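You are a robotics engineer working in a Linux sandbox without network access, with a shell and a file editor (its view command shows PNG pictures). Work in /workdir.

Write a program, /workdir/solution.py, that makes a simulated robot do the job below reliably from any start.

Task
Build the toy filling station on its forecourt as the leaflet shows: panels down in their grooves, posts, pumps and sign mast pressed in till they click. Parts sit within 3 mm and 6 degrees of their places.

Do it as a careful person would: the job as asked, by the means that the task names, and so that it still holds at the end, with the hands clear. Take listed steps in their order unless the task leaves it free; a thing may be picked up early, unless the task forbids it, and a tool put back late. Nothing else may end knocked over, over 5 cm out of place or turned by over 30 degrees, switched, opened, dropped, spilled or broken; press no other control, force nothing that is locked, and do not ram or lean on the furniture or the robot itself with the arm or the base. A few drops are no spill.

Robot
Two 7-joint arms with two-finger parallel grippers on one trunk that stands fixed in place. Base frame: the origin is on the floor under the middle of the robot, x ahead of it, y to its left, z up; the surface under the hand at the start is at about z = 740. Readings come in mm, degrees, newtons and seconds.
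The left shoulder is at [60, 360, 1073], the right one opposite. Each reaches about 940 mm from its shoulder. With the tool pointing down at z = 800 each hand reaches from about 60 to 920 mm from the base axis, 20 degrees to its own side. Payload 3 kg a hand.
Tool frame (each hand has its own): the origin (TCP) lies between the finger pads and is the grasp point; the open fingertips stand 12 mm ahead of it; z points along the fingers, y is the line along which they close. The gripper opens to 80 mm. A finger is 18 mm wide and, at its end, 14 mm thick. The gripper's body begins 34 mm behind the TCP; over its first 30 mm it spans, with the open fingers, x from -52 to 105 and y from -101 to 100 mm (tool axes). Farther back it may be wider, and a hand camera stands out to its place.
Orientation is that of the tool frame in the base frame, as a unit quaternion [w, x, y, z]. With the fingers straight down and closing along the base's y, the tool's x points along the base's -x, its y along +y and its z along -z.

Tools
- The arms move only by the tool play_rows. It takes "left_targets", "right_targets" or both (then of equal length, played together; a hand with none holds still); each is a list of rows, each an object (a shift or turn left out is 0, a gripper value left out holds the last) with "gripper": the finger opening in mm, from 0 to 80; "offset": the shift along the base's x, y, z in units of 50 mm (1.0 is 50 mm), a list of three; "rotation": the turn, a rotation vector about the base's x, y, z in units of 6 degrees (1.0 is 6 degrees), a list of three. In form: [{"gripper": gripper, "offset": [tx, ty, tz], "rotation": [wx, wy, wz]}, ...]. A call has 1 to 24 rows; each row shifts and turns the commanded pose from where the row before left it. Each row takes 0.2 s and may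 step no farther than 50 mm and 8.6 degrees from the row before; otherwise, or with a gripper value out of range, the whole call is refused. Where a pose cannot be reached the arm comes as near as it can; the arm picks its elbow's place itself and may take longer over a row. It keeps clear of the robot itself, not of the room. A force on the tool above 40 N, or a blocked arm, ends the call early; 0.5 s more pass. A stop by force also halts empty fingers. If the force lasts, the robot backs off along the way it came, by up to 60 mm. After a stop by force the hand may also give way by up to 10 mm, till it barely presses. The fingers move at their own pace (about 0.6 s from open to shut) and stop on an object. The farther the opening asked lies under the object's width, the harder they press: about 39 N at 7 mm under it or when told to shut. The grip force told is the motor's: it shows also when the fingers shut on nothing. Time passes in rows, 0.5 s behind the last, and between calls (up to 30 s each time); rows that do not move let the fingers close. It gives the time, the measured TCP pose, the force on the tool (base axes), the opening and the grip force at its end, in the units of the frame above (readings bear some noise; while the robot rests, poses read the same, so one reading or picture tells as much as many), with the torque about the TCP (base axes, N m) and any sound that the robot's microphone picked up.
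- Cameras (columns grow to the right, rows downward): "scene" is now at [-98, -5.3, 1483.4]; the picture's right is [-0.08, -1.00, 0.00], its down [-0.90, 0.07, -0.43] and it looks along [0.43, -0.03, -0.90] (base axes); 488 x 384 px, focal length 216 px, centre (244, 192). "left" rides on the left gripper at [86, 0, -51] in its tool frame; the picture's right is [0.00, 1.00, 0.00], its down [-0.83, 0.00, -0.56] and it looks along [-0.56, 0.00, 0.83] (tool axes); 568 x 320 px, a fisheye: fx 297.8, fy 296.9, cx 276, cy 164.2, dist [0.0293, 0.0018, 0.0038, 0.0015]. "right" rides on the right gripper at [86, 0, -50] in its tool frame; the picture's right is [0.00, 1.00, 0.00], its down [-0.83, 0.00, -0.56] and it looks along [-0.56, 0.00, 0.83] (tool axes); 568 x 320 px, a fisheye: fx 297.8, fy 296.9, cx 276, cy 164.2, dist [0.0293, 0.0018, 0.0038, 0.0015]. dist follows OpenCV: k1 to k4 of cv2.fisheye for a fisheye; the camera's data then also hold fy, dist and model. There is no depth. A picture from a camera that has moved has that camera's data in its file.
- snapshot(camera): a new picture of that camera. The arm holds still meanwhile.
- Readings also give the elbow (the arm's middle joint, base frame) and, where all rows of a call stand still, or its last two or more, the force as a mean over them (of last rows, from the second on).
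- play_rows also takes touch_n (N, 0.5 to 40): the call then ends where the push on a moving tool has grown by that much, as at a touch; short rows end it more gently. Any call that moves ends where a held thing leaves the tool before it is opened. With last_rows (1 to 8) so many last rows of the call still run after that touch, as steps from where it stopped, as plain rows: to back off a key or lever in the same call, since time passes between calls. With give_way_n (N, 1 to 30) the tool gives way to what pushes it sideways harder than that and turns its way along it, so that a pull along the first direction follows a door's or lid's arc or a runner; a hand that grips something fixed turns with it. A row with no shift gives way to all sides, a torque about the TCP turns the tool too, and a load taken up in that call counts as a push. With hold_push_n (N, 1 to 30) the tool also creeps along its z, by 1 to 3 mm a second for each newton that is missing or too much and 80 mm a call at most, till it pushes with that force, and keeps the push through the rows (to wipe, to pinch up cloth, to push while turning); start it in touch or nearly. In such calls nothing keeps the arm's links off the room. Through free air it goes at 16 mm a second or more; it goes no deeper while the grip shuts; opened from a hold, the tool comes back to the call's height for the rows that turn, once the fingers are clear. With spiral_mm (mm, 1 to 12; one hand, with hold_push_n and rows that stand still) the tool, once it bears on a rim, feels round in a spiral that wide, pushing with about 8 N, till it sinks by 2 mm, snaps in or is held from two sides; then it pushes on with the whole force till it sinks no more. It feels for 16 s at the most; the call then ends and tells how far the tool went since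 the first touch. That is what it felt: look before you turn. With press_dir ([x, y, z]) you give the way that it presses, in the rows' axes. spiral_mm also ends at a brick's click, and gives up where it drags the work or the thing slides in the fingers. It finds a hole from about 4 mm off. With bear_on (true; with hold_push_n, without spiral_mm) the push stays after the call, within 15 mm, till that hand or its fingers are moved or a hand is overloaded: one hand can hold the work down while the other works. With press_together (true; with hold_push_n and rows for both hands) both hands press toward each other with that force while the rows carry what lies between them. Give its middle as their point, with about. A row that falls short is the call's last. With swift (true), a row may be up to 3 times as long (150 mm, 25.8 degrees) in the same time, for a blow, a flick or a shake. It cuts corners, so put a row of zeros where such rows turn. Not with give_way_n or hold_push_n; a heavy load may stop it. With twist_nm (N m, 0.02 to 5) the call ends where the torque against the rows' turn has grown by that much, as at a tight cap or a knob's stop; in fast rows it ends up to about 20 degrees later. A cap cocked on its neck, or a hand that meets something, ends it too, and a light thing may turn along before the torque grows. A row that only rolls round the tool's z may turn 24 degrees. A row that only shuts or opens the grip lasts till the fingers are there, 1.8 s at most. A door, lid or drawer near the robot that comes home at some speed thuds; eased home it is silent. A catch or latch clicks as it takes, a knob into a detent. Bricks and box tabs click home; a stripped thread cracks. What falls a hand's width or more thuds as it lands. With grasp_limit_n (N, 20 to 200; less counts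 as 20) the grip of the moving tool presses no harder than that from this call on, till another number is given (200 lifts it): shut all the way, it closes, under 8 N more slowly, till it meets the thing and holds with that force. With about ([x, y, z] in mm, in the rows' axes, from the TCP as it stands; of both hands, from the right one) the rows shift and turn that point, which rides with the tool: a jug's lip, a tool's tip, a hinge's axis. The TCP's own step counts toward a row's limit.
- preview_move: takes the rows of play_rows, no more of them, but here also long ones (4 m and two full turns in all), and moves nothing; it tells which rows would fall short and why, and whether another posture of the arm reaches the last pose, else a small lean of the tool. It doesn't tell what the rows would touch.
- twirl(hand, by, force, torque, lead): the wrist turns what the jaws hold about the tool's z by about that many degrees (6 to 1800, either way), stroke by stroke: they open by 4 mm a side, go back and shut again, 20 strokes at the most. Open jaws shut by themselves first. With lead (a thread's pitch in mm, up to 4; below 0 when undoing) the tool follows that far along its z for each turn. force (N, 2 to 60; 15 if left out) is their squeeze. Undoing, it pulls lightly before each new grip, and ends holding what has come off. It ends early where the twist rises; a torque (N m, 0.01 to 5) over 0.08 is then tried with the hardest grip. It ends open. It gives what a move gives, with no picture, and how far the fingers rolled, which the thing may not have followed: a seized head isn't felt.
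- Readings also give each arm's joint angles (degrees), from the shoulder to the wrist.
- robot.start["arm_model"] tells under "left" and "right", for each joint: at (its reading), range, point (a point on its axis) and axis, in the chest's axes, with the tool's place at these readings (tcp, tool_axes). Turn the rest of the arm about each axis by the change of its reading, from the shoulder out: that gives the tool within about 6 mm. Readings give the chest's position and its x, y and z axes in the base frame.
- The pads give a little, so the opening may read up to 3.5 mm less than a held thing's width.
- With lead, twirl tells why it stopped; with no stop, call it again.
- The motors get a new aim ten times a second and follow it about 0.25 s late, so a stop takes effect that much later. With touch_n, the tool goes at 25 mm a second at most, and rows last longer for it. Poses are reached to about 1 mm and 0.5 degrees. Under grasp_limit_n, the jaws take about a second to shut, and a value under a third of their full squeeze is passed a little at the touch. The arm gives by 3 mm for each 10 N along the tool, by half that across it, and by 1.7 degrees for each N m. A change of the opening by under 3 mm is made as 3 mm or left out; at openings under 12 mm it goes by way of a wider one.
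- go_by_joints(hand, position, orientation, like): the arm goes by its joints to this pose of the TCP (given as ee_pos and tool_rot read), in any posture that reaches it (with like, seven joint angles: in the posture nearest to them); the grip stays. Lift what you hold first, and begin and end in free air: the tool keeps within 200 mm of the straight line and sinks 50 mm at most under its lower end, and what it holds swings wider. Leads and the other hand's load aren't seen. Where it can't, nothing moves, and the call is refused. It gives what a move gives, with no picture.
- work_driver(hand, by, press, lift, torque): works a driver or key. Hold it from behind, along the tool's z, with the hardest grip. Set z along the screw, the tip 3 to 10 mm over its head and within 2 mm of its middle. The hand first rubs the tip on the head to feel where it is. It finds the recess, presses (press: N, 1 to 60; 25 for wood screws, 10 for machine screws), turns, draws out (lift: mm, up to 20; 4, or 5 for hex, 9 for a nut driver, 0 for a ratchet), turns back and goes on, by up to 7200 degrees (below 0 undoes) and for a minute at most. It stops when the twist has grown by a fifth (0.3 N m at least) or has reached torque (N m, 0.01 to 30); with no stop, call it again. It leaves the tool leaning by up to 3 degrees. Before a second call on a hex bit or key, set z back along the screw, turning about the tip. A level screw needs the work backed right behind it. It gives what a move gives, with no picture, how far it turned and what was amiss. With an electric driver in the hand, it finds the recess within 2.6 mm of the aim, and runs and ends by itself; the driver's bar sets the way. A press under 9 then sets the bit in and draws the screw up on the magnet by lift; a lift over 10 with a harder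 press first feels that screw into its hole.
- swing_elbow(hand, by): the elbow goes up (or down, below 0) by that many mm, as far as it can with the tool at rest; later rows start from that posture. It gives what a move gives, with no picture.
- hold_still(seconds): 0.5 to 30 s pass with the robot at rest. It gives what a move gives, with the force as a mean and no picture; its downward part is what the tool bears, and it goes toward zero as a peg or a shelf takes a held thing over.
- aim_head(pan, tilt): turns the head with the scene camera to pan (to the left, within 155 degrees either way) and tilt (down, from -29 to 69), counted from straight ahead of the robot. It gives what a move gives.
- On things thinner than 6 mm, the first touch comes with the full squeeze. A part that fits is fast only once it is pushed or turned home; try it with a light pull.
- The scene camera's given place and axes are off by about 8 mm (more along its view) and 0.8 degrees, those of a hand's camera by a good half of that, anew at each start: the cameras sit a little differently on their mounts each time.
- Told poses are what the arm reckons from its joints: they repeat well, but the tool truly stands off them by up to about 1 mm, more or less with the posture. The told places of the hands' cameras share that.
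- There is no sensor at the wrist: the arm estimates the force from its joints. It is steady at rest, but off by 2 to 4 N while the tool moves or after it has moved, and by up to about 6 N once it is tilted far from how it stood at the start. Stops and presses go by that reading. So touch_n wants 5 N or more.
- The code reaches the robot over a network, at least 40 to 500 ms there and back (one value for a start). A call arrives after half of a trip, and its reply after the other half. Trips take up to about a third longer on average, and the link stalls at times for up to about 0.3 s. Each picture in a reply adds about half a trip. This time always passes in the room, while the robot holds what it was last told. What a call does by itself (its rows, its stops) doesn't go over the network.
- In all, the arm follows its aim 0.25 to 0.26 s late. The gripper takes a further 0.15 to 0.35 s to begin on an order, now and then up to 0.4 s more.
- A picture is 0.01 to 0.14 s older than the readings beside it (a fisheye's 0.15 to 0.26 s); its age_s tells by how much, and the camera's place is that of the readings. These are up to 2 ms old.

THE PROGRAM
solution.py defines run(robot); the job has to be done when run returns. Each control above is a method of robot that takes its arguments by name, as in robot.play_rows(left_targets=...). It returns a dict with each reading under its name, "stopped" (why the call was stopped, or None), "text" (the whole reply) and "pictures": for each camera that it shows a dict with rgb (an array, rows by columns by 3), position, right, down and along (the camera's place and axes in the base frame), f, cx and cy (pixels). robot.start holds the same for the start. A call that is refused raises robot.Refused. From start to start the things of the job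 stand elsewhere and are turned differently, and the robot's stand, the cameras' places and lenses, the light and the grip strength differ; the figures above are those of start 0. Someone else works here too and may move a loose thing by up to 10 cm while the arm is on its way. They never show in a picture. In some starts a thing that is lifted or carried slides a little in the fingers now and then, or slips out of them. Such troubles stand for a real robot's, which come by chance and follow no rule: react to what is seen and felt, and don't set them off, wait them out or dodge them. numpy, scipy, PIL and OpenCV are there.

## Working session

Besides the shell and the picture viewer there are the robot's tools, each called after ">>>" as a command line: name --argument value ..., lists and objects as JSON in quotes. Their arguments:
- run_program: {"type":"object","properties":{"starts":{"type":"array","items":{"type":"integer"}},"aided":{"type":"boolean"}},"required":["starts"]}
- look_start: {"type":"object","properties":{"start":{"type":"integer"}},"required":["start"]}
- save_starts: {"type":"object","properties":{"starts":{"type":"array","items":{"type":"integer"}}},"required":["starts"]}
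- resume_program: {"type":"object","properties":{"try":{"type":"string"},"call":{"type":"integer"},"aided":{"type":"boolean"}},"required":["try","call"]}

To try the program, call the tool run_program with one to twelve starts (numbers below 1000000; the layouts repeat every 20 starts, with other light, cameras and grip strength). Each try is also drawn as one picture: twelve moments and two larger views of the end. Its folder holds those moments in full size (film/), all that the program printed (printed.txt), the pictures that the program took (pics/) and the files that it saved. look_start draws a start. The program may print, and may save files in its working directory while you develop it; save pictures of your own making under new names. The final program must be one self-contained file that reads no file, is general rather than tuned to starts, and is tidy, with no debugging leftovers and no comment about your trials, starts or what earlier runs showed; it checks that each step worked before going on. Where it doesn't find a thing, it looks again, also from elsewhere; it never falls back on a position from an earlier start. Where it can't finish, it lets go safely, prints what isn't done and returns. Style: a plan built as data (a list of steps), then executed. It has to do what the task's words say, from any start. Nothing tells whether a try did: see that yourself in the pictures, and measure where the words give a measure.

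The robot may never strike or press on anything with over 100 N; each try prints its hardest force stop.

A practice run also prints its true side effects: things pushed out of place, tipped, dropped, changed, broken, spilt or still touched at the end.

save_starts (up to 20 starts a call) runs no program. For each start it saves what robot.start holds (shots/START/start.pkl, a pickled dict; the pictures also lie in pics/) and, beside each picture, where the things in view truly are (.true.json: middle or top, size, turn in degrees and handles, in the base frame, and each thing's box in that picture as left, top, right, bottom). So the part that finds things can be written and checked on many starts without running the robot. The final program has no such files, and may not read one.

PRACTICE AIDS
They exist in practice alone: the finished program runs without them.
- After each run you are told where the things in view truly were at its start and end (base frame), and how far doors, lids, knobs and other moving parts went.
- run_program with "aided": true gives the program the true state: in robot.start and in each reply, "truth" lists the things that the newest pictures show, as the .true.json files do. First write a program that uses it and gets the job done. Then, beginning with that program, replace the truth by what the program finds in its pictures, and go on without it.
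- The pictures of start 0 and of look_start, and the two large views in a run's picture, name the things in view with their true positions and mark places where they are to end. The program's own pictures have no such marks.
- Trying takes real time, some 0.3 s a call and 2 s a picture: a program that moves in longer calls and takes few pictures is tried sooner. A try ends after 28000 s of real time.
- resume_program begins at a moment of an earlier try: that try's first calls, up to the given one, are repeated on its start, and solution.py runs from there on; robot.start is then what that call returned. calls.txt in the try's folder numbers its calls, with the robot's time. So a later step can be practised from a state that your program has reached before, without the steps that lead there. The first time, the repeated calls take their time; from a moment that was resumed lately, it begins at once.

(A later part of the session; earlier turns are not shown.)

>>> run_program --starts '[300,301,302,303,304,305,306,307,308,309,310,311]' --aided false

```text
start 300: the program ran to its end; ended at 895 s after 556 calls; force stops 0; side effects: none; picture: runs/025_start300/film.png
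truly, at the start (base frame, mm): red door panel middle [450.0, 200.0, 782.0], turned -90.0 degrees; blue window panel middle [450.0, 300.0, 782.0], turned -90.0 degrees; yellow wall panel middle [535.0, 200.0, 782.0], turned -90.0 degrees; red shop roof middle [485.0, -409.0, 762.0], turned 171.0 degrees; black toy ramp middle [304.0, 8.0, 758.0], turned -175.0 degrees; grooved post middle [360.0, 175.0, 792.0], turned -90.0 degrees; grooved post middle [360.0, 230.0, 792.0], turned -90.0 degrees; grooved post middle [360.0, 285.0, 792.0], turned -90.0 degrees; grooved post middle [360.0, 340.0, 792.0], turned -90.0 degrees; red toy fuel pump middle [533.0, -190.0, 762.0], turned -87.0 degrees; green toy fuel pump middle [333.0, -182.0, 758.0], turned 80.0 degrees; yellow sign mast middle [489.0, -195.0, 755.0], turned -158.0 degrees; filling station leaflet middle [757.0, -16.0, 873.0], turned -98.0 degrees; red t-shirt middle [733.0, 452.0, 772.0], its own corners (two of the hem, then the upper outer ends) [[654.0, 447.0, 741.0], [726.0, 456.0, 741.0], [782.0, 353.0, 741.0], [678.0, 528.0, 741.0]], the middle of its top edge [816.0, 430.0, 745.0], 20% lying open; toy forecourt middle [455.0, -16.0, 755.0], turned -90.0 degrees; filling station kit board middle [440.0, -30.0, 752.0], turned -90.0 degrees
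truly, at the end (base frame, mm): red door panel middle [459.0, 56.0, 796.0], turned -90.0 degrees; blue window panel middle [495.0, 92.0, 796.0], turned 0.0 degrees; yellow wall panel middle [531.0, 56.0, 796.0], turned -90.0 degrees; red shop roof middle [496.0, 57.0, 846.0], turned 90.0 degrees; black toy ramp middle [414.0, -153.0, 758.0], turned -90.0 degrees; grooved post middle [531.0, 93.0, 796.0], turned -90.0 degrees; grooved post middle [531.0, 21.0, 796.0], turned -90.0 degrees; grooved post middle [459.0, 92.0, 796.0], turned -89.0 degrees; grooved post middle [459.0, 20.0, 796.0], turned -179.0 degrees; red toy fuel pump middle [477.0, -40.0, 784.0], turned -89.0 degrees; green toy fuel pump middle [477.0, -96.0, 784.0], turned -90.0 degrees; yellow sign mast middle [527.0, -95.0, 805.0], turned 90.0 degrees; blue plug middle [487.0, 662.0, 746.0], turned -90.0 degrees; red t-shirt middle [733.0, 452.0, 772.0], its own corners (two of the hem, then the upper outer ends) [[654.0, 447.0, 741.0], [726.0, 456.0, 741.0], [782.0, 353.0, 741.0], [678.0, 528.0, 741.0]], the middle of its top edge [816.0, 430.0, 745.0], 20% lying open; blue lead middle [370.0, 685.0, 742.0]; blue plug middle [487.0, 708.0, 746.0], turned -90.0 degrees
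The filling station is built.

start 301: the program ran to its end; ended at 1230 s after 860 calls; force stops 0; side effects: none; picture: runs/025_start301/film.png
truly, at the start (base frame, mm): red door panel middle [700.0, 250.0, 782.0], turned -90.0 degrees; blue window panel middle [700.0, 350.0, 782.0], turned -90.0 degrees; yellow wall panel middle [785.0, 250.0, 782.0], turned -90.0 degrees; red shop roof middle [591.0, -345.0, 762.0], turned 72.0 degrees; black toy ramp middle [704.0, -189.0, 758.0], turned -172.0 degrees; grooved post middle [610.0, 225.0, 792.0], turned -90.0 degrees; grooved post middle [610.0, 280.0, 792.0], turned -90.0 degrees; grooved post middle [610.0, 335.0, 792.0], turned -90.0 degrees; grooved post middle [610.0, 390.0, 792.0], turned -90.0 degrees; red toy fuel pump middle [665.0, -253.0, 758.0], turned -180.0 degrees; green toy fuel pump middle [784.0, -137.0, 758.0], turned -97.0 degrees; yellow sign mast middle [668.0, -110.0, 755.0], turned 91.0 degrees; toy forecourt middle [705.0, 34.0, 755.0], turned -90.0 degrees; filling station kit board middle [690.0, 20.0, 752.0], turned -90.0 degrees; filling station leaflet middle [999.0, 100.0, 873.0], turned -86.0 degrees
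truly, at the end (base frame, mm): red door panel middle [709.0, 105.0, 796.0], turned -90.0 degrees; blue window panel middle [746.0, 141.0, 796.0], turned -180.0 degrees; yellow wall panel middle [782.0, 105.0, 796.0], turned -90.0 degrees; red shop roof middle [746.0, 105.0, 846.0], turned 90.0 degrees; black toy ramp middle [663.0, -103.0, 758.0], turned -90.0 degrees; grooved post middle [782.0, 69.0, 795.0], turned -90.0 degrees; grooved post middle [710.0, 141.0, 796.0], turned -89.0 degrees; grooved post middle [710.0, 69.0, 796.0], turned -90.0 degrees; red toy fuel pump middle [728.0, 9.0, 784.0], turned -89.0 degrees; green toy fuel pump middle [728.0, -47.0, 784.0], turned -89.0 degrees; yellow sign mast middle [778.0, -47.0, 805.0], turned 90.0 degrees
yellow wall: it would not go into its place
yellow wall: it would not go into its place
yellow wall: it would not go into its place
The filling station is built.

start 302: the program ran to its end; ended at 875 s after 549 calls; force stops 0; side effects: none; picture: runs/025_start302/film.png
truly, at the start (base frame, mm): red door panel middle [600.0, 250.0, 782.0], turned -90.0 degrees; blue window panel middle [600.0, 350.0, 782.0], turned -90.0 degrees; yellow wall panel middle [685.0, 250.0, 782.0], turned -90.0 degrees; red shop roof middle [704.0, -347.0, 762.0], turned -56.0 degrees; black toy ramp middle [426.0, -217.0, 758.0], turned 99.0 degrees; grooved post middle [510.0, 225.0, 792.0], turned -90.0 degrees; grooved post middle [510.0, 280.0, 792.0], turned -90.0 degrees; grooved post middle [510.0, 335.0, 792.0], turned -90.0 degrees; grooved post middle [510.0, 390.0, 792.0], turned -90.0 degrees; red toy fuel pump middle [549.0, -252.0, 758.0], turned -44.0 degrees; green toy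 fuel pump middle [549.0, -152.0, 758.0], turned -178.0 degrees; yellow sign mast middle [658.0, -242.0, 755.0], turned -175.0 degrees; toy forecourt middle [605.0, 34.0, 755.0], turned -90.0 degrees; filling station kit board middle [590.0, 20.0, 752.0], turned -90.0 degrees; filling station leaflet middle [902.0, 71.0, 873.0], turned -95.0 degrees
truly, at the end (base frame, mm): red door panel middle [610.0, 106.0, 796.0], turned -90.0 degrees; blue window panel middle [646.0, 142.0, 796.0], turned 0.0 degrees; yellow wall panel middle [682.0, 106.0, 796.0], turned -90.0 degrees; red shop roof middle [646.0, 105.0, 846.0], turned -90.0 degrees; black toy ramp middle [564.0, -104.0, 758.0], turned -90.0 degrees; grooved post middle [682.0, 142.0, 796.0], turned -90.0 degrees; grooved post middle [682.0, 70.0, 796.0], turned -90.0 degrees; grooved post middle [610.0, 142.0, 796.0], turned -90.0 degrees; grooved post middle [610.0, 70.0, 796.0], turned -90.0 degrees; red toy fuel pump middle [628.0, 10.0, 784.0], turned -90.0 degrees; green toy fuel pump middle [628.0, -46.0, 784.0], turned -90.0 degrees; yellow sign mast middle [678.0, -46.0, 805.0], turned -90.0 degrees; blue lead middle [520.0, 735.0, 742.0]
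The filling station is built.

start 303: the program ran to its end; ended at 974 s after 609 calls; force stops 0; side effects: none; picture: runs/025_start303/film.png
truly, at the start (base frame, mm): red door panel middle [500.0, 150.0, 782.0], turned -90.0 degrees; blue window panel middle [500.0, 250.0, 782.0], turned -90.0 degrees; yellow wall panel middle [585.0, 150.0, 782.0], turned -90.0 degrees; red shop roof middle [626.0, -449.0, 762.0], turned -21.0 degrees; black toy ramp middle [326.0, -241.0, 758.0], turned 21.0 degrees; grooved post middle [410.0, 125.0, 792.0], turned -90.0 degrees; grooved post middle [410.0, 180.0, 792.0], turned -90.0 degrees; grooved post middle [410.0, 235.0, 792.0], turned -90.0 degrees; grooved post middle [410.0, 290.0, 792.0], turned -90.0 degrees; red toy fuel pump middle [609.0, -243.0, 758.0], turned -122.0 degrees; green toy fuel pump middle [419.0, -253.0, 758.0], turned -76.0 degrees; yellow sign mast middle [540.0, -280.0, 755.0], turned 140.0 degrees; filling station leaflet middle [799.0, 20.0, 873.0], turned -89.0 degrees; filling station kit board middle [490.0, -80.0, 752.0], turned -90.0 degrees; toy forecourt middle [505.0, -66.0, 755.0], turned -90.0 degrees; red t-shirt middle [783.0, 402.0, 772.0], its own corners (two of the hem, then the upper outer ends) [[704.0, 397.0, 741.0], [776.0, 406.0, 741.0], [832.0, 303.0, 741.0], [728.0, 478.0, 741.0]], the middle of its top edge [866.0, 380.0, 745.0], 20% lying open
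truly, at the end (base frame, mm): red door panel middle [510.0, 6.0, 796.0], turned -90.0 degrees; blue window panel middle [546.0, 42.0, 796.0], turned 0.0 degrees; yellow wall panel middle [581.0, 6.0, 796.0], turned -91.0 degrees; red shop roof middle [545.0, 6.0, 846.0], turned 90.0 degrees; black toy ramp middle [463.0, -204.0, 758.0], turned -90.0 degrees; grooved post middle [581.0, 42.0, 796.0], turned -90.0 degrees; grooved post middle [581.0, -30.0, 796.0], turned -90.0 degrees; grooved post middle [509.0, 42.0, 796.0], turned -90.0 degrees; grooved post middle [509.0, -30.0, 796.0], turned -90.0 degrees; red toy fuel pump middle [527.0, -90.0, 784.0], turned -90.0 degrees; green toy fuel pump middle [527.0, -146.0, 784.0], turned -90.0 degrees; yellow sign mast middle [577.0, -146.0, 805.0], turned -90.0 degrees; blue lead middle [420.0, 635.0, 742.0]; red t-shirt middle [783.0, 402.0, 772.0], its own corners (two of the hem, then the upper outer ends) [[704.0, 397.0, 741.0], [776.0, 406.0, 741.0], [832.0, 303.0, 741.0], [728.0, 478.0, 741.0]], the middle of its top edge [866.0, 380.0, 745.0], 20% lying open
The filling station is built.

start 304: the program ran to its end; ended at 1101 s after 622 calls; force stops 0; side effects: none; picture: runs/025_start304/film.png
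truly, at the start (base frame, mm): red door panel middle [500.0, 200.0, 782.0], turned -90.0 degrees; blue window panel middle [500.0, 300.0, 782.0], turned -90.0 degrees; yellow wall panel middle [585.0, 200.0, 782.0], turned -90.0 degrees; red shop roof middle [552.0, -426.0, 762.0], turned 14.0 degrees; black toy ramp middle [360.0, -260.0, 758.0], turned 97.0 degrees; grooved post middle [410.0, 175.0, 792.0], turned -90.0 degrees; grooved post middle [410.0, 230.0, 792.0], turned -90.0 degrees; grooved post middle [410.0, 285.0, 792.0], turned -90.0 degrees; grooved post middle [410.0, 340.0, 792.0], turned -90.0 degrees; red toy fuel pump middle [336.0, -138.0, 758.0], turned 95.0 degrees; green toy fuel pump middle [553.0, -204.0, 758.0], turned -86.0 degrees; yellow sign mast middle [454.0, -191.0, 755.0], turned -134.0 degrees; toy forecourt middle [505.0, -16.0, 755.0], turned -90.0 degrees; filling station kit board middle [490.0, -30.0, 752.0], turned -90.0 degrees; filling station leaflet middle [800.0, -83.0, 873.0], turned -83.0 degrees; red t-shirt middle [783.0, 452.0, 772.0], its own corners (two of the hem, then the upper outer ends) [[704.0, 447.0, 741.0], [776.0, 456.0, 741.0], [832.0, 353.0, 741.0], [728.0, 528.0, 741.0]], the middle of its top edge [866.0, 430.0, 745.0], 20% lying open
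truly, at the end (base frame, mm): red door panel middle [510.0, 56.0, 796.0], turned -90.0 degrees; blue window panel middle [545.0, 92.0, 796.0], turned 0.0 degrees; yellow wall panel middle [581.0, 56.0, 796.0], turned -90.0 degrees; red shop roof middle [546.0, 56.0, 846.0], turned 90.0 degrees; black toy ramp middle [464.0, -154.0, 758.0], turned -90.0 degrees; grooved post middle [582.0, 92.0, 796.0], turned -90.0 degrees; grooved post middle [582.0, 20.0, 796.0], turned -90.0 degrees; grooved post middle [510.0, 92.0, 796.0], turned -90.0 degrees; grooved post middle [510.0, 20.0, 796.0], turned -90.0 degrees; red toy fuel pump middle [528.0, -40.0, 784.0], turned 90.0 degrees; green toy fuel pump middle [528.0, -96.0, 784.0], turned -90.0 degrees; yellow sign mast middle [578.0, -96.0, 805.0], turned -90.0 degrees; blue lead middle [420.0, 685.0, 742.0]; red t-shirt middle [783.0, 452.0, 772.0], its own corners (two of the hem, then the upper outer ends) [[704.0, 447.0, 741.0], [776.0, 456.0, 741.0], [832.0, 353.0, 741.0], [728.0, 528.0, 741.0]], the middle of its top edge [866.0, 430.0, 745.0], 20% lying open
sign mast: it slipped out of the fingers
red pump: it slipped out of the fingers
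The filling station is built.

start 305: the program ran to its end; ended at 1088 s after 605 calls; force stops 0; side effects: none; picture: runs/025_start305/film.png
truly, at the start (base frame, mm): red door panel middle [500.0, 250.0, 782.0], turned -90.0 degrees; blue window panel middle [500.0, 350.0, 782.0], turned -90.0 degrees; yellow wall panel middle [585.0, 250.0, 782.0], turned -90.0 degrees; red shop roof middle [638.0, -340.0, 762.0], turned -68.0 degrees; black toy ramp middle [512.0, -269.0, 758.0], turned 174.0 degrees; grooved post middle [410.0, 225.0, 792.0], turned -90.0 degrees; grooved post middle [410.0, 280.0, 792.0], turned -90.0 degrees; grooved post middle [410.0, 335.0, 792.0], turned -90.0 degrees; grooved post middle [410.0, 390.0, 792.0], turned -90.0 degrees; red toy fuel pump middle [330.0, 55.0, 758.0], turned -39.0 degrees; green toy fuel pump middle [550.0, -128.0, 758.0], turned 68.0 degrees; yellow sign mast middle [430.0, -282.0, 755.0], turned 167.0 degrees; toy forecourt middle [505.0, 34.0, 755.0], turned -90.0 degrees; filling station kit board middle [490.0, 20.0, 752.0], turned -90.0 degrees; filling station leaflet middle [827.0, 78.0, 873.0], turned -104.0 degrees; red t-shirt middle [783.0, 502.0, 772.0], its own corners (two of the hem, then the upper outer ends) [[704.0, 497.0, 741.0], [776.0, 506.0, 741.0], [832.0, 403.0, 741.0], [728.0, 578.0, 741.0]], the middle of its top edge [866.0, 480.0, 745.0], 20% lying open
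truly, at the end (base frame, mm): red door panel middle [509.0, 105.0, 796.0], turned -90.0 degrees; blue window panel middle [545.0, 142.0, 796.0], turned 1.0 degrees; yellow wall panel middle [581.0, 105.0, 796.0], turned -90.0 degrees; red shop roof middle [546.0, 105.0, 846.0], turned -90.0 degrees; black toy ramp middle [463.0, -104.0, 758.0], turned -90.0 degrees; grooved post middle [581.0, 142.0, 796.0], turned -90.0 degrees; grooved post middle [581.0, 69.0, 795.0], turned -90.0 degrees; grooved post middle [509.0, 142.0, 796.0], turned -90.0 degrees; grooved post middle [509.0, 69.0, 795.0], turned -90.0 degrees; red toy fuel pump middle [527.0, 10.0, 784.0], turned 90.0 degrees; green toy fuel pump middle [527.0, -46.0, 784.0], turned -90.0 degrees; yellow sign mast middle [577.0, -46.0, 805.0], turned -90.0 degrees; blue plug middle [537.0, 712.0, 746.0], turned -90.0 degrees; blue lead middle [420.0, 735.0, 742.0]; red t-shirt middle [783.0, 502.0, 772.0], its own corners (two of the hem, then the upper outer ends) [[704.0, 497.0, 741.0], [776.0, 506.0, 741.0], [832.0, 403.0, 741.0], [728.0, 578.0, 741.0]], the middle of its top edge [866.0, 480.0, 745.0], 20% lying open; blue plug middle [537.0, 758.0, 746.0], turned -90.0 degrees
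ramp: the other hand did not get hold of it
ramp: the other hand did not get hold of it
ramp: the other hand did not get hold of it
The filling station is built.

start 306: the program ran to its end; ended at 991 s after 561 calls; force stops 0; side effects: none; picture: runs/025_start306/film.png
truly, at the start (base frame, mm): red door panel middle [500.0, 150.0, 782.0], turned -90.0 degrees; blue window panel middle [500.0, 250.0, 782.0], turned -90.0 degrees; yellow wall panel middle [585.0, 150.0, 782.0], turned -90.0 degrees; red shop roof middle [618.0, -455.0, 762.0], turned -116.0 degrees; black toy ramp middle [365.0, -79.0, 758.0], turned 97.0 degrees; grooved post middle [410.0, 125.0, 792.0], turned -90.0 degrees; grooved post middle [410.0, 180.0, 792.0], turned -90.0 degrees; grooved post middle [410.0, 235.0, 792.0], turned -90.0 degrees; grooved post middle [410.0, 290.0, 792.0], turned -90.0 degrees; red toy fuel pump middle [493.0, -367.0, 758.0], turned 127.0 degrees; green toy fuel pump middle [380.0, -204.0, 758.0], turned 77.0 degrees; yellow sign mast middle [327.0, -160.0, 757.0], turned -93.0 degrees; toy forecourt middle [505.0, -66.0, 755.0], turned -90.0 degrees; filling station kit board middle [490.0, -80.0, 752.0], turned -90.0 degrees
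truly, at the end (base frame, mm): red door panel middle [509.0, 6.0, 796.0], turned -90.0 degrees; blue window panel middle [545.0, 42.0, 796.0], turned 0.0 degrees; yellow wall panel middle [581.0, 6.0, 796.0], turned -90.0 degrees; red shop roof middle [546.0, 6.0, 846.0], turned -90.0 degrees; black toy ramp middle [464.0, -203.0, 758.0], turned -89.0 degrees; grooved post middle [581.0, 42.0, 796.0], turned -89.0 degrees; grooved post middle [581.0, -30.0, 796.0], turned -89.0 degrees; grooved post middle [509.0, 42.0, 796.0], turned -90.0 degrees; grooved post middle [509.0, -30.0, 796.0], turned -90.0 degrees; red toy fuel pump middle [527.0, -90.0, 784.0], turned -89.0 degrees; green toy fuel pump middle [528.0, -146.0, 784.0], turned -90.0 degrees; yellow sign mast middle [578.0, -146.0, 805.0], turned 90.0 degrees; blue plug middle [537.0, 612.0, 746.0], turned -90.0 degrees; blue lead middle [420.0, 635.0, 742.0]; red t-shirt middle [783.0, 402.0, 772.0], its own corners (two of the hem, then the upper outer ends) [[704.0, 397.0, 741.0], [776.0, 406.0, 741.0], [832.0, 303.0, 741.0], [728.0, 478.0, 741.0]], the middle of its top edge [866.0, 380.0, 745.0], 20% lying open; blue plug middle [537.0, 658.0, 746.0], turned -90.0 degrees
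The filling station is built.

start 307: the program ran to its end; ended at 865 s after 566 calls; force stops 0; side effects: none; picture: runs/025_start307/film.png
truly, at the start (base frame, mm): red door panel middle [450.0, 300.0, 782.0], turned -90.0 degrees; blue window panel middle [450.0, 400.0, 782.0], turned -90.0 degrees; yellow wall panel middle [535.0, 300.0, 782.0], turned -90.0 degrees; red shop roof middle [615.0, -303.0, 762.0], turned 135.0 degrees; black toy ramp middle [344.0, -99.0, 758.0], turned -59.0 degrees; grooved post middle [360.0, 275.0, 792.0], turned -90.0 degrees; grooved post middle [360.0, 330.0, 792.0], turned -90.0 degrees; grooved post middle [360.0, 385.0, 792.0], turned -90.0 degrees; grooved post middle [360.0, 440.0, 792.0], turned -90.0 degrees; red toy fuel pump middle [316.0, 80.0, 758.0], turned -107.0 degrees; green toy fuel pump middle [505.0, -172.0, 758.0], turned -97.0 degrees; yellow sign mast middle [560.0, -74.0, 755.0], turned -117.0 degrees; toy forecourt middle [455.0, 84.0, 755.0], turned -90.0 degrees; filling station kit board middle [440.0, 70.0, 752.0], turned -90.0 degrees; filling station leaflet middle [752.0, 35.0, 873.0], turned -90.0 degrees
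truly, at the end (base frame, mm): red door panel middle [460.0, 156.0, 796.0], turned -90.0 degrees; blue window panel middle [495.0, 192.0, 796.0], turned 180.0 degrees; yellow wall panel middle [531.0, 156.0, 796.0], turned -90.0 degrees; red shop roof middle [496.0, 156.0, 846.0], turned 90.0 degrees; black toy ramp middle [414.0, -53.0, 758.0], turned -89.0 degrees; grooved post middle [531.0, 192.0, 796.0], turned -90.0 degrees; grooved post middle [531.0, 120.0, 796.0], turned -90.0 degrees; grooved post middle [459.0, 192.0, 796.0], turned -89.0 degrees; grooved post middle [459.0, 120.0, 796.0], turned -90.0 degrees; red toy fuel pump middle [477.0, 60.0, 784.0], turned 90.0 degrees; green toy fuel pump middle [478.0, 4.0, 784.0], turned -89.0 degrees; yellow sign mast middle [528.0, 4.0, 805.0], turned -90.0 degrees; blue plug middle [487.0, 762.0, 746.0], turned -90.0 degrees; red t-shirt middle [733.0, 552.0, 772.0], its own corners (two of the hem, then the upper outer ends) [[654.0, 547.0, 741.0], [726.0, 556.0, 741.0], [782.0, 453.0, 741.0], [678.0, 628.0, 741.0]], the middle of its top edge [816.0, 530.0, 745.0], 20% lying open; blue lead middle [370.0, 785.0, 742.0]; blue plug middle [487.0, 808.0, 746.0], turned -90.0 degrees
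The filling station is built.

start 308: the program ran to its end; ended at 1060 s after 605 calls; force stops 0; side effects: none; picture: runs/025_start308/film.png
truly, at the start (base frame, mm): red door panel middle [600.0, 250.0, 782.0], turned -90.0 degrees; blue window panel middle [600.0, 350.0, 782.0], turned -90.0 degrees; yellow wall panel middle [685.0, 250.0, 782.0], turned -90.0 degrees; red shop roof middle [440.0, -286.0, 762.0], turned 178.0 degrees; black toy ramp middle [563.0, -172.0, 758.0], turned -144.0 degrees; grooved post middle [510.0, 225.0, 792.0], turned -90.0 degrees; grooved post middle [510.0, 280.0, 792.0], turned -90.0 degrees; grooved post middle [510.0, 335.0, 792.0], turned -90.0 degrees; grooved post middle [510.0, 390.0, 792.0], turned -90.0 degrees; red toy fuel pump middle [421.0, 83.0, 758.0], turned 48.0 degrees; green toy fuel pump middle [489.0, -161.0, 758.0], turned -99.0 degrees; yellow sign mast middle [483.0, -59.0, 755.0], turned -27.0 degrees; toy forecourt middle [605.0, 34.0, 755.0], turned -90.0 degrees; filling station kit board middle [590.0, 20.0, 752.0], turned -90.0 degrees; filling station leaflet middle [885.0, 79.0, 873.0], turned -87.0 degrees
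truly, at the end (base frame, mm): red door panel middle [609.0, 106.0, 797.0], turned -90.0 degrees; blue window panel middle [645.0, 142.0, 796.0], turned 0.0 degrees; yellow wall panel middle [682.0, 106.0, 796.0], turned -90.0 degrees; red shop roof middle [646.0, 106.0, 846.0], turned 90.0 degrees; black toy ramp middle [563.0, -103.0, 758.0], turned -90.0 degrees; grooved post middle [682.0, 142.0, 796.0], turned -90.0 degrees; grooved post middle [681.0, 70.0, 796.0], turned -90.0 degrees; grooved post middle [610.0, 142.0, 796.0], turned -90.0 degrees; grooved post middle [609.0, 70.0, 796.0], turned -90.0 degrees; red toy fuel pump middle [627.0, 10.0, 784.0], turned 90.0 degrees; green toy fuel pump middle [627.0, -46.0, 784.0], turned -90.0 degrees; yellow sign mast middle [677.0, -46.0, 805.0], turned -90.0 degrees; blue lead middle [521.0, 735.0, 742.0]
The filling station is built.

start 309: the program ran to its end; ended at 1059 s after 559 calls; force stops 0; side effects: none; picture: runs/025_start309/film.png
truly, at the start (base frame, mm): red door panel middle [500.0, 300.0, 782.0], turned -90.0 degrees; blue window panel middle [500.0, 400.0, 782.0], turned -90.0 degrees; yellow wall panel middle [585.0, 300.0, 782.0], turned -90.0 degrees; red shop roof middle [457.0, -341.0, 762.0], turned -6.0 degrees; black toy ramp middle [497.0, -185.0, 758.0], turned -61.0 degrees; grooved post middle [410.0, 275.0, 792.0], turned -90.0 degrees; grooved post middle [410.0, 330.0, 792.0], turned -90.0 degrees; grooved post middle [410.0, 385.0, 792.0], turned -90.0 degrees; grooved post middle [410.0, 440.0, 792.0], turned -90.0 degrees; red toy fuel pump middle [323.0, 5.0, 758.0], turned 36.0 degrees; green toy fuel pump middle [516.0, -100.0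, 758.0], turned 69.0 degrees; yellow sign mast middle [574.0, -220.0, 755.0], turned -84.0 degrees; filling station leaflet middle [803.0, 81.0, 873.0], turned -93.0 degrees; toy forecourt middle [505.0, 84.0, 755.0], turned -90.0 degrees; filling station kit board middle [490.0, 70.0, 752.0], turned -90.0 degrees; red t-shirt middle [783.0, 552.0, 772.0], its own corners (two of the hem, then the upper outer ends) [[704.0, 547.0, 741.0], [776.0, 556.0, 741.0], [832.0, 453.0, 741.0], [728.0, 628.0, 741.0]], the middle of its top edge [866.0, 530.0, 745.0], 20% lying open
truly, at the end (base frame, mm): red door panel middle [509.0, 156.0, 796.0], turned -90.0 degrees; blue window panel middle [545.0, 193.0, 796.0], turned 0.0 degrees; yellow wall panel middle [580.0, 157.0, 796.0], turned -90.0 degrees; red shop roof middle [545.0, 157.0, 846.0], turned -90.0 degrees; black toy ramp middle [464.0, -52.0, 758.0], turned -90.0 degrees; grooved post middle [581.0, 193.0, 796.0], turned -90.0 degrees; grooved post middle [581.0, 121.0, 796.0], turned -90.0 degrees; grooved post middle [509.0, 193.0, 796.0], turned -90.0 degrees; grooved post middle [509.0, 121.0, 796.0], turned -90.0 degrees; red toy fuel pump middle [527.0, 61.0, 784.0], turned 90.0 degrees; green toy fuel pump middle [527.0, 5.0, 784.0], turned -90.0 degrees; yellow sign mast middle [577.0, 5.0, 805.0], turned 90.0 degrees; blue plug middle [537.0, 762.0, 746.0], turned -90.0 degrees; blue lead middle [420.0, 785.0, 742.0]; red t-shirt middle [783.0, 552.0, 772.0], its own corners (two of the hem, then the upper outer ends) [[704.0, 547.0, 741.0], [776.0, 556.0, 741.0], [832.0, 453.0, 741.0], [728.0, 628.0, 741.0]], the middle of its top edge [866.0, 530.0, 745.0], 20% lying open; blue plug middle [537.0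, 808.0, 746.0], turned -90.0 degrees
The filling station is built.

start 310: the program ran to its end; ended at 920 s after 533 calls; force stops 0; side effects: none; picture: runs/025_start310/film.png
truly, at the start (base frame, mm): red door panel middle [600.0, 250.0, 782.0], turned -90.0 degrees; blue window panel middle [600.0, 350.0, 782.0], turned -90.0 degrees; yellow wall panel middle [685.0, 250.0, 782.0], turned -90.0 degrees; red shop roof middle [695.0, -398.0, 762.0], turned 155.0 degrees; black toy ramp middle [570.0, -204.0, 758.0], turned 24.0 degrees; grooved post middle [510.0, 225.0, 792.0], turned -90.0 degrees; grooved post middle [510.0, 280.0, 792.0], turned -90.0 degrees; grooved post middle [510.0, 335.0, 792.0], turned -90.0 degrees; grooved post middle [510.0, 390.0, 792.0], turned -90.0 degrees; red toy fuel pump middle [484.0, -135.0, 758.0], turned -96.0 degrees; green toy fuel pump middle [544.0, -135.0, 758.0], turned 131.0 degrees; yellow sign mast middle [717.0, -250.0, 755.0], turned -102.0 degrees; toy forecourt middle [605.0, 34.0, 755.0], turned -90.0 degrees; filling station kit board middle [590.0, 20.0, 752.0], turned -90.0 degrees
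truly, at the end (base frame, mm): red door panel middle [609.0, 106.0, 796.0], turned -90.0 degrees; blue window panel middle [645.0, 141.0, 796.0], turned 0.0 degrees; yellow wall panel middle [682.0, 106.0, 796.0], turned -90.0 degrees; red shop roof middle [645.0, 105.0, 846.0], turned 90.0 degrees; black toy ramp middle [564.0, -103.0, 758.0], turned -90.0 degrees; grooved post middle [682.0, 142.0, 796.0], turned -90.0 degrees; grooved post middle [682.0, 70.0, 796.0], turned -90.0 degrees; grooved post middle [610.0, 142.0, 796.0], turned -90.0 degrees; grooved post middle [610.0, 70.0, 796.0], turned -90.0 degrees; red toy fuel pump middle [628.0, 10.0, 784.0], turned 91.0 degrees; green toy fuel pump middle [628.0, -46.0, 784.0], turned -90.0 degrees; yellow sign mast middle [678.0, -46.0, 805.0], turned -90.0 degrees; blue lead middle [520.0, 735.0, 742.0]
The filling station is built.

start 311: the program ran to its end; ended at 890 s after 593 calls; force stops 0; side effects: none; picture: runs/025_start311/film.png
truly, at the start (base frame, mm): red door panel middle [600.0, 200.0, 782.0], turned -90.0 degrees; blue window panel middle [600.0, 300.0, 782.0], turned -90.0 degrees; yellow wall panel middle [685.0, 200.0, 782.0], turned -90.0 degrees; red shop roof middle [552.0, -452.0, 762.0], turned -170.0 degrees; black toy ramp middle [633.0, -248.0, 758.0], turned 131.0 degrees; grooved post middle [510.0, 175.0, 792.0], turned -90.0 degrees; grooved post middle [510.0, 230.0, 792.0], turned -90.0 degrees; grooved post middle [510.0, 285.0, 792.0], turned -90.0 degrees; grooved post middle [510.0, 340.0, 792.0], turned -90.0 degrees; red toy fuel pump middle [437.0, -313.0, 758.0], turned 123.0 degrees; green toy fuel pump middle [452.0, -77.0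, 758.0], turned 103.0 degrees; yellow sign mast middle [527.0, -275.0, 755.0], turned 130.0 degrees; toy forecourt middle [605.0, -16.0, 755.0], turned -90.0 degrees; filling station kit board middle [590.0, -30.0, 752.0], turned -90.0 degrees; filling station leaflet middle [923.0, 37.0, 873.0], turned -90.0 degrees; red t-shirt middle [883.0, 452.0, 772.0], its own corners (two of the hem, then the upper outer ends) [[804.0, 447.0, 741.0], [876.0, 456.0, 741.0], [932.0, 353.0, 741.0], [828.0, 528.0, 741.0]], the middle of its top edge [966.0, 430.0, 745.0], 20% lying open
truly, at the end (base frame, mm): red door panel middle [609.0, 55.0, 796.0], turned -90.0 degrees; blue window panel middle [645.0, 91.0, 796.0], turned 180.0 degrees; yellow wall panel middle [681.0, 55.0, 796.0], turned -90.0 degrees; red shop roof middle [646.0, 55.0, 846.0], turned -90.0 degrees; black toy ramp middle [564.0, -153.0, 758.0], turned -90.0 degrees; grooved post middle [681.0, 92.0, 796.0], turned -90.0 degrees; grooved post middle [681.0, 20.0, 796.0], turned -90.0 degrees; grooved post middle [609.0, 92.0, 796.0], turned -90.0 degrees; grooved post middle [609.0, 20.0, 796.0], turned -90.0 degrees; red toy fuel pump middle [628.0, -40.0, 784.0], turned -90.0 degrees; green toy fuel pump middle [628.0, -96.0, 784.0], turned -90.0 degrees; yellow sign mast middle [678.0, -96.0, 805.0], turned 90.0 degrees; blue lead middle [520.0, 685.0, 742.0]
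green pump: it slipped out of the fingers
The filling station is built.
```

View /workdir/runs/025_start301/film.png

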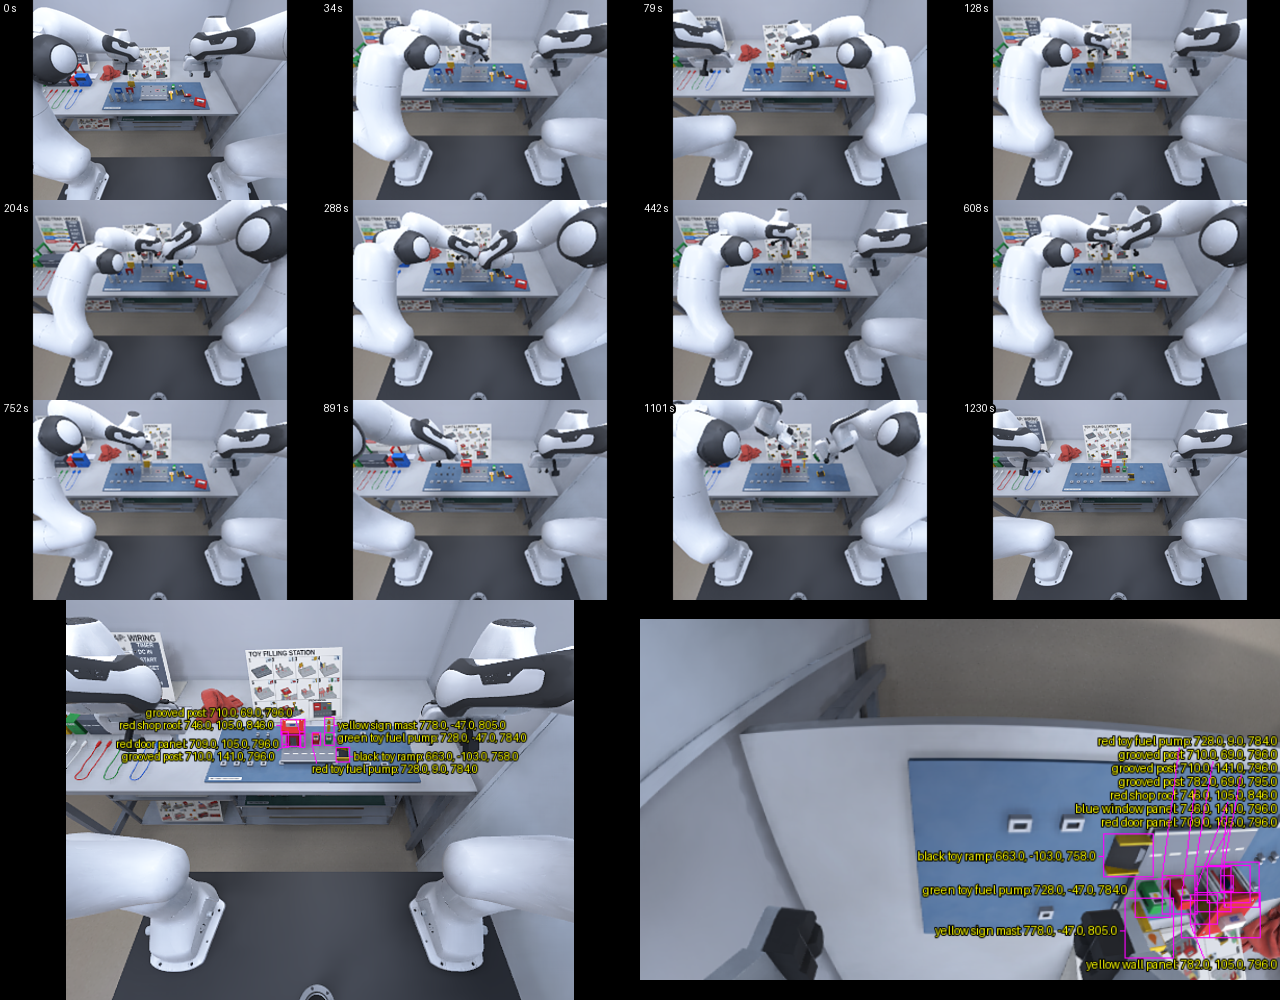

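```bash
cd /workdir && ls runs/025_start301 runs/025_start301/film | head -40; ls runs/025_start301/pics | wc -l; ls runs/025_start301/pics | tail -8; head -c 1500 runs/025_start301/calls.txt; wc runs/025_start301/calls.txt
```

```text
runs/025_start301:
calls.txt
film
film.png
pics
printed.txt
solution.py

runs/025_start301/film:
00_0s.png
01_34s.png
02_79s.png
03_128s.png
04_204s.png
05_288s.png
06_442s.png
07_608s.png
08_752s.png
09_891s.png
10_1101s.png
11_1230s.png
272
906_right.json
906_right.png
907_left.json
907_left.png
912_left.json
912_left.png
918_right.json
918_right.png
1 4.3 s play_rows
2 5.6 s play_rows
3 7.9 s play_rows
4 9.1 s play_rows
5 10.4 s aim_head
6 10.5 s snapshot
7 14.9 s play_rows
8 16.2 s play_rows
9 16.3 s snapshot
10 21.5 s play_rows
11 22.7 s play_rows
12 25.0 s play_rows
13 26.2 s play_rows
14 26.4 s snapshot
15 28.9 s play_rows
16 30.1 s play_rows
17 30.3 s snapshot
18 34.1 s play_rows
19 35.3 s play_rows
20 35.5 s snapshot
21 39.4 s play_rows
22 40.6 s play_rows
23 40.8 s snapshot
24 44.6 s play_rows
25 45.8 s play_rows
26 46.0 s snapshot
27 50.8 s play_rows
28 52.8 s play_rows
29 57.1 s play_rows
30 59.1 s play_rows
31 59.2 s snapshot
32 61.8 s play_rows
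33 63.0 s play_rows
34 63.2 s snapshot
35 67.0 s play_rows
36 68.3 s play_rows
37 68.4 s snapshot
38 72.1 s play_rows
39 73.4 s play_rows
40 73.5 s snapshot
41 77.6 s play_rows
42 78.9 s play_rows
43 79.0 s snapshot
44 83.0 s play_rows
45 84.2 s play_rows
46 84.4 s snapshot
47 87.9 s play_rows
48 89.1 s play_rows
49 89.3 s snapshot
50 92.9 s play_rows
51 94.1 s play_rows
52 94.2 s snapshot
53 107.6 s play_rows
54 108.8 s play_rows
55 112.4 s play_rows
56 113.7 s play_rows
57 113.8 s snapshot
58 115.5 s play_rows
59 117.1 s play_rows
60 118.3 s play_rows
61 119.2 s play_rows
62 120.8 s play_rows
63 122.0 s play_rows
64 123.1 s play_rows
65 126.0 s play_rows
66 128.0 s play_rows
67 128.5 s preview_move
68 128.6 s preview_move
69 128.8 s preview_move
70 132.3 s play_rows
71 133.5 s play_rows
72 134.3 s play_rows
73 134.5 s snapshot
74 134.7 s snapshot
75 137.4 s play_rows
  860  3440 18864 runs/025_start301/calls.txt
```

```bash
cd /workdir && ls runs/025_start301/pics | grep png | tr '\n' ' ' | cut -c1-2500; echo; cat dev/pics.py; grep -v play_rows runs/025_start301/calls.txt | awk '$1>180 && $1<560' | tr '\n' ';' | sed 's/ s snapshot//g' | cut -c1-2000
```

```text
000_left.png 000_right.png 000_scene.png 007_scene.png 011_left.png 017_left.png 021_left.png 025_left.png 029_left.png 033_left.png 040_right.png 044_right.png 048_right.png 052_right.png 056_right.png 060_right.png 063_right.png 067_right.png 074_left.png 092_left.png 093_right.png 115_left.png 116_right.png 122_left.png 140_left.png 141_right.png 155_left.png 156_right.png 162_left.png 179_left.png 180_right.png 195_left.png 196_right.png 201_left.png 217_left.png 218_right.png 226_left.png 227_right.png 243_left.png 244_right.png 250_left.png 267_left.png 268_right.png 275_left.png 276_right.png 292_left.png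 294_right.png 305_left.png 306_right.png 314_left.png 315_right.png 322_left.png 323_right.png 329_left.png 330_right.png 340_left.png 341_right.png 358_left.png 359_right.png 366_left.png 367_right.png 380_left.png 381_right.png 389_left.png 390_right.png 396_left.png 397_right.png 409_left.png 410_right.png 417_left.png 418_right.png 431_left.png 432_right.png 452_left.png 453_right.png 468_left.png 469_right.png 483_left.png 484_right.png 491_left.png 492_right.png 505_left.png 506_right.png 514_left.png 515_right.png 522_left.png 523_right.png 532_left.png 533_right.png 554_left.png 558_left.png 562_left.png 578_left.png 579_right.png 594_left.png 595_right.png 601_left.png 616_left.png 617_right.png 627_left.png 628_right.png 633_left.png 648_left.png 649_right.png 663_left.png 664_right.png 670_right.png 684_right.png 685_left.png 703_right.png 704_left.png 710_left.png 724_right.png 741_right.png 742_left.png 756_right.png 757_left.png 762_right.png 777_left.png 793_left.png 794_right.png 815_left.png 816_right.png 821_right.png 836_left.png 853_left.png 854_right.png 870_left.png 871_right.png 877_right.png 893_right.png 894_left.png 906_right.png 907_left.png 912_left.png 918_right.png 

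"""python dev/pics.py RUN:N ... shows the first snapshots from call N on."""
exec(open('/workdir/dev/lib.py').read())
ims=[]; cache={}
for a in sys.argv[1:]:
    r,n=a.split(':'); R=cache.setdefault(r,None) or Run(r); cache[r]=R; n=min(i for i in R.snaps if i>=int(n))
    o=RP.decode(R.log[n][2]); p=list(o['pictures'].values())[0]; im=p['rgb'][::-1,::-1].copy()
    cv2.putText(im,f'{r[-3:]}:{n}',(2,14),0,.5,(255,0,255),1); ims.append(im)
tile(ims,2)
184 289.9;185 290.1;193 300.4;194 300.6;209 318.6;210 318.9;215 328.4;225 341.9 s preview_move;226 342.0 s preview_move;227 342.2 s preview_move;231 349.5;232 349.7;238 358.5;239 358.7;255 377.4;256 377.6;267 391.1;268 391.2;275 399.5;276 399.7;283 407.9;284 408.1;290 415.6;291 415.8;300 426.2;301 426.4;311 442.5 s preview_move;312 442.6 s preview_move;313 442.8 s preview_move;317 448.4;318 448.6;325 457.7;326 457.9;338 471.3;339 471.5;347 481.1;348 481.3;354 488.8;355 488.9;366 501.5;367 501.7;374 510.1;375 510.3;387 523.9;388 524.1;401 543.3 s preview_move;402 543.5 s preview_move;403 543.6 s preview_move;407 549.3;408 549.5;423 567.0;424 567.2;437 581.9;438 582.1;445 590.4;446 590.6;459 605.6;460 605.8;467 614.4;468 614.6;475 623.1;476 623.3;485 633.7;486 633.9;506 670.5;509 676.8;513 686.5;523 700.1 s preview_move;524 700.2 s preview_move;525 700.4 s preview_move;529 706.0;530 706.2;544 725.3;545 725.5;551 739.1;
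```

```bash
cd /workdir && python - <<'EOF'
import cv2,numpy as np
d='runs/025_start301/pics/'
names=['267_left','268_right','305_left','306_right','431_left','432_right','532_left','533_right','912_left','918_right']
ims=[]
for n in names:
    im=cv2.imread(d+n+'.png')[::-1,::-1].copy(); cv2.putText(im,n,(2,14),0,.5,(255,0,255),1); ims.append(im)
cv2.imwrite('/tmp/t.png',np.vstack([np.hstack(ims[i:i+2]) for i in range(0,len(ims),2)]))
EOF
```

```text
(no output)
```

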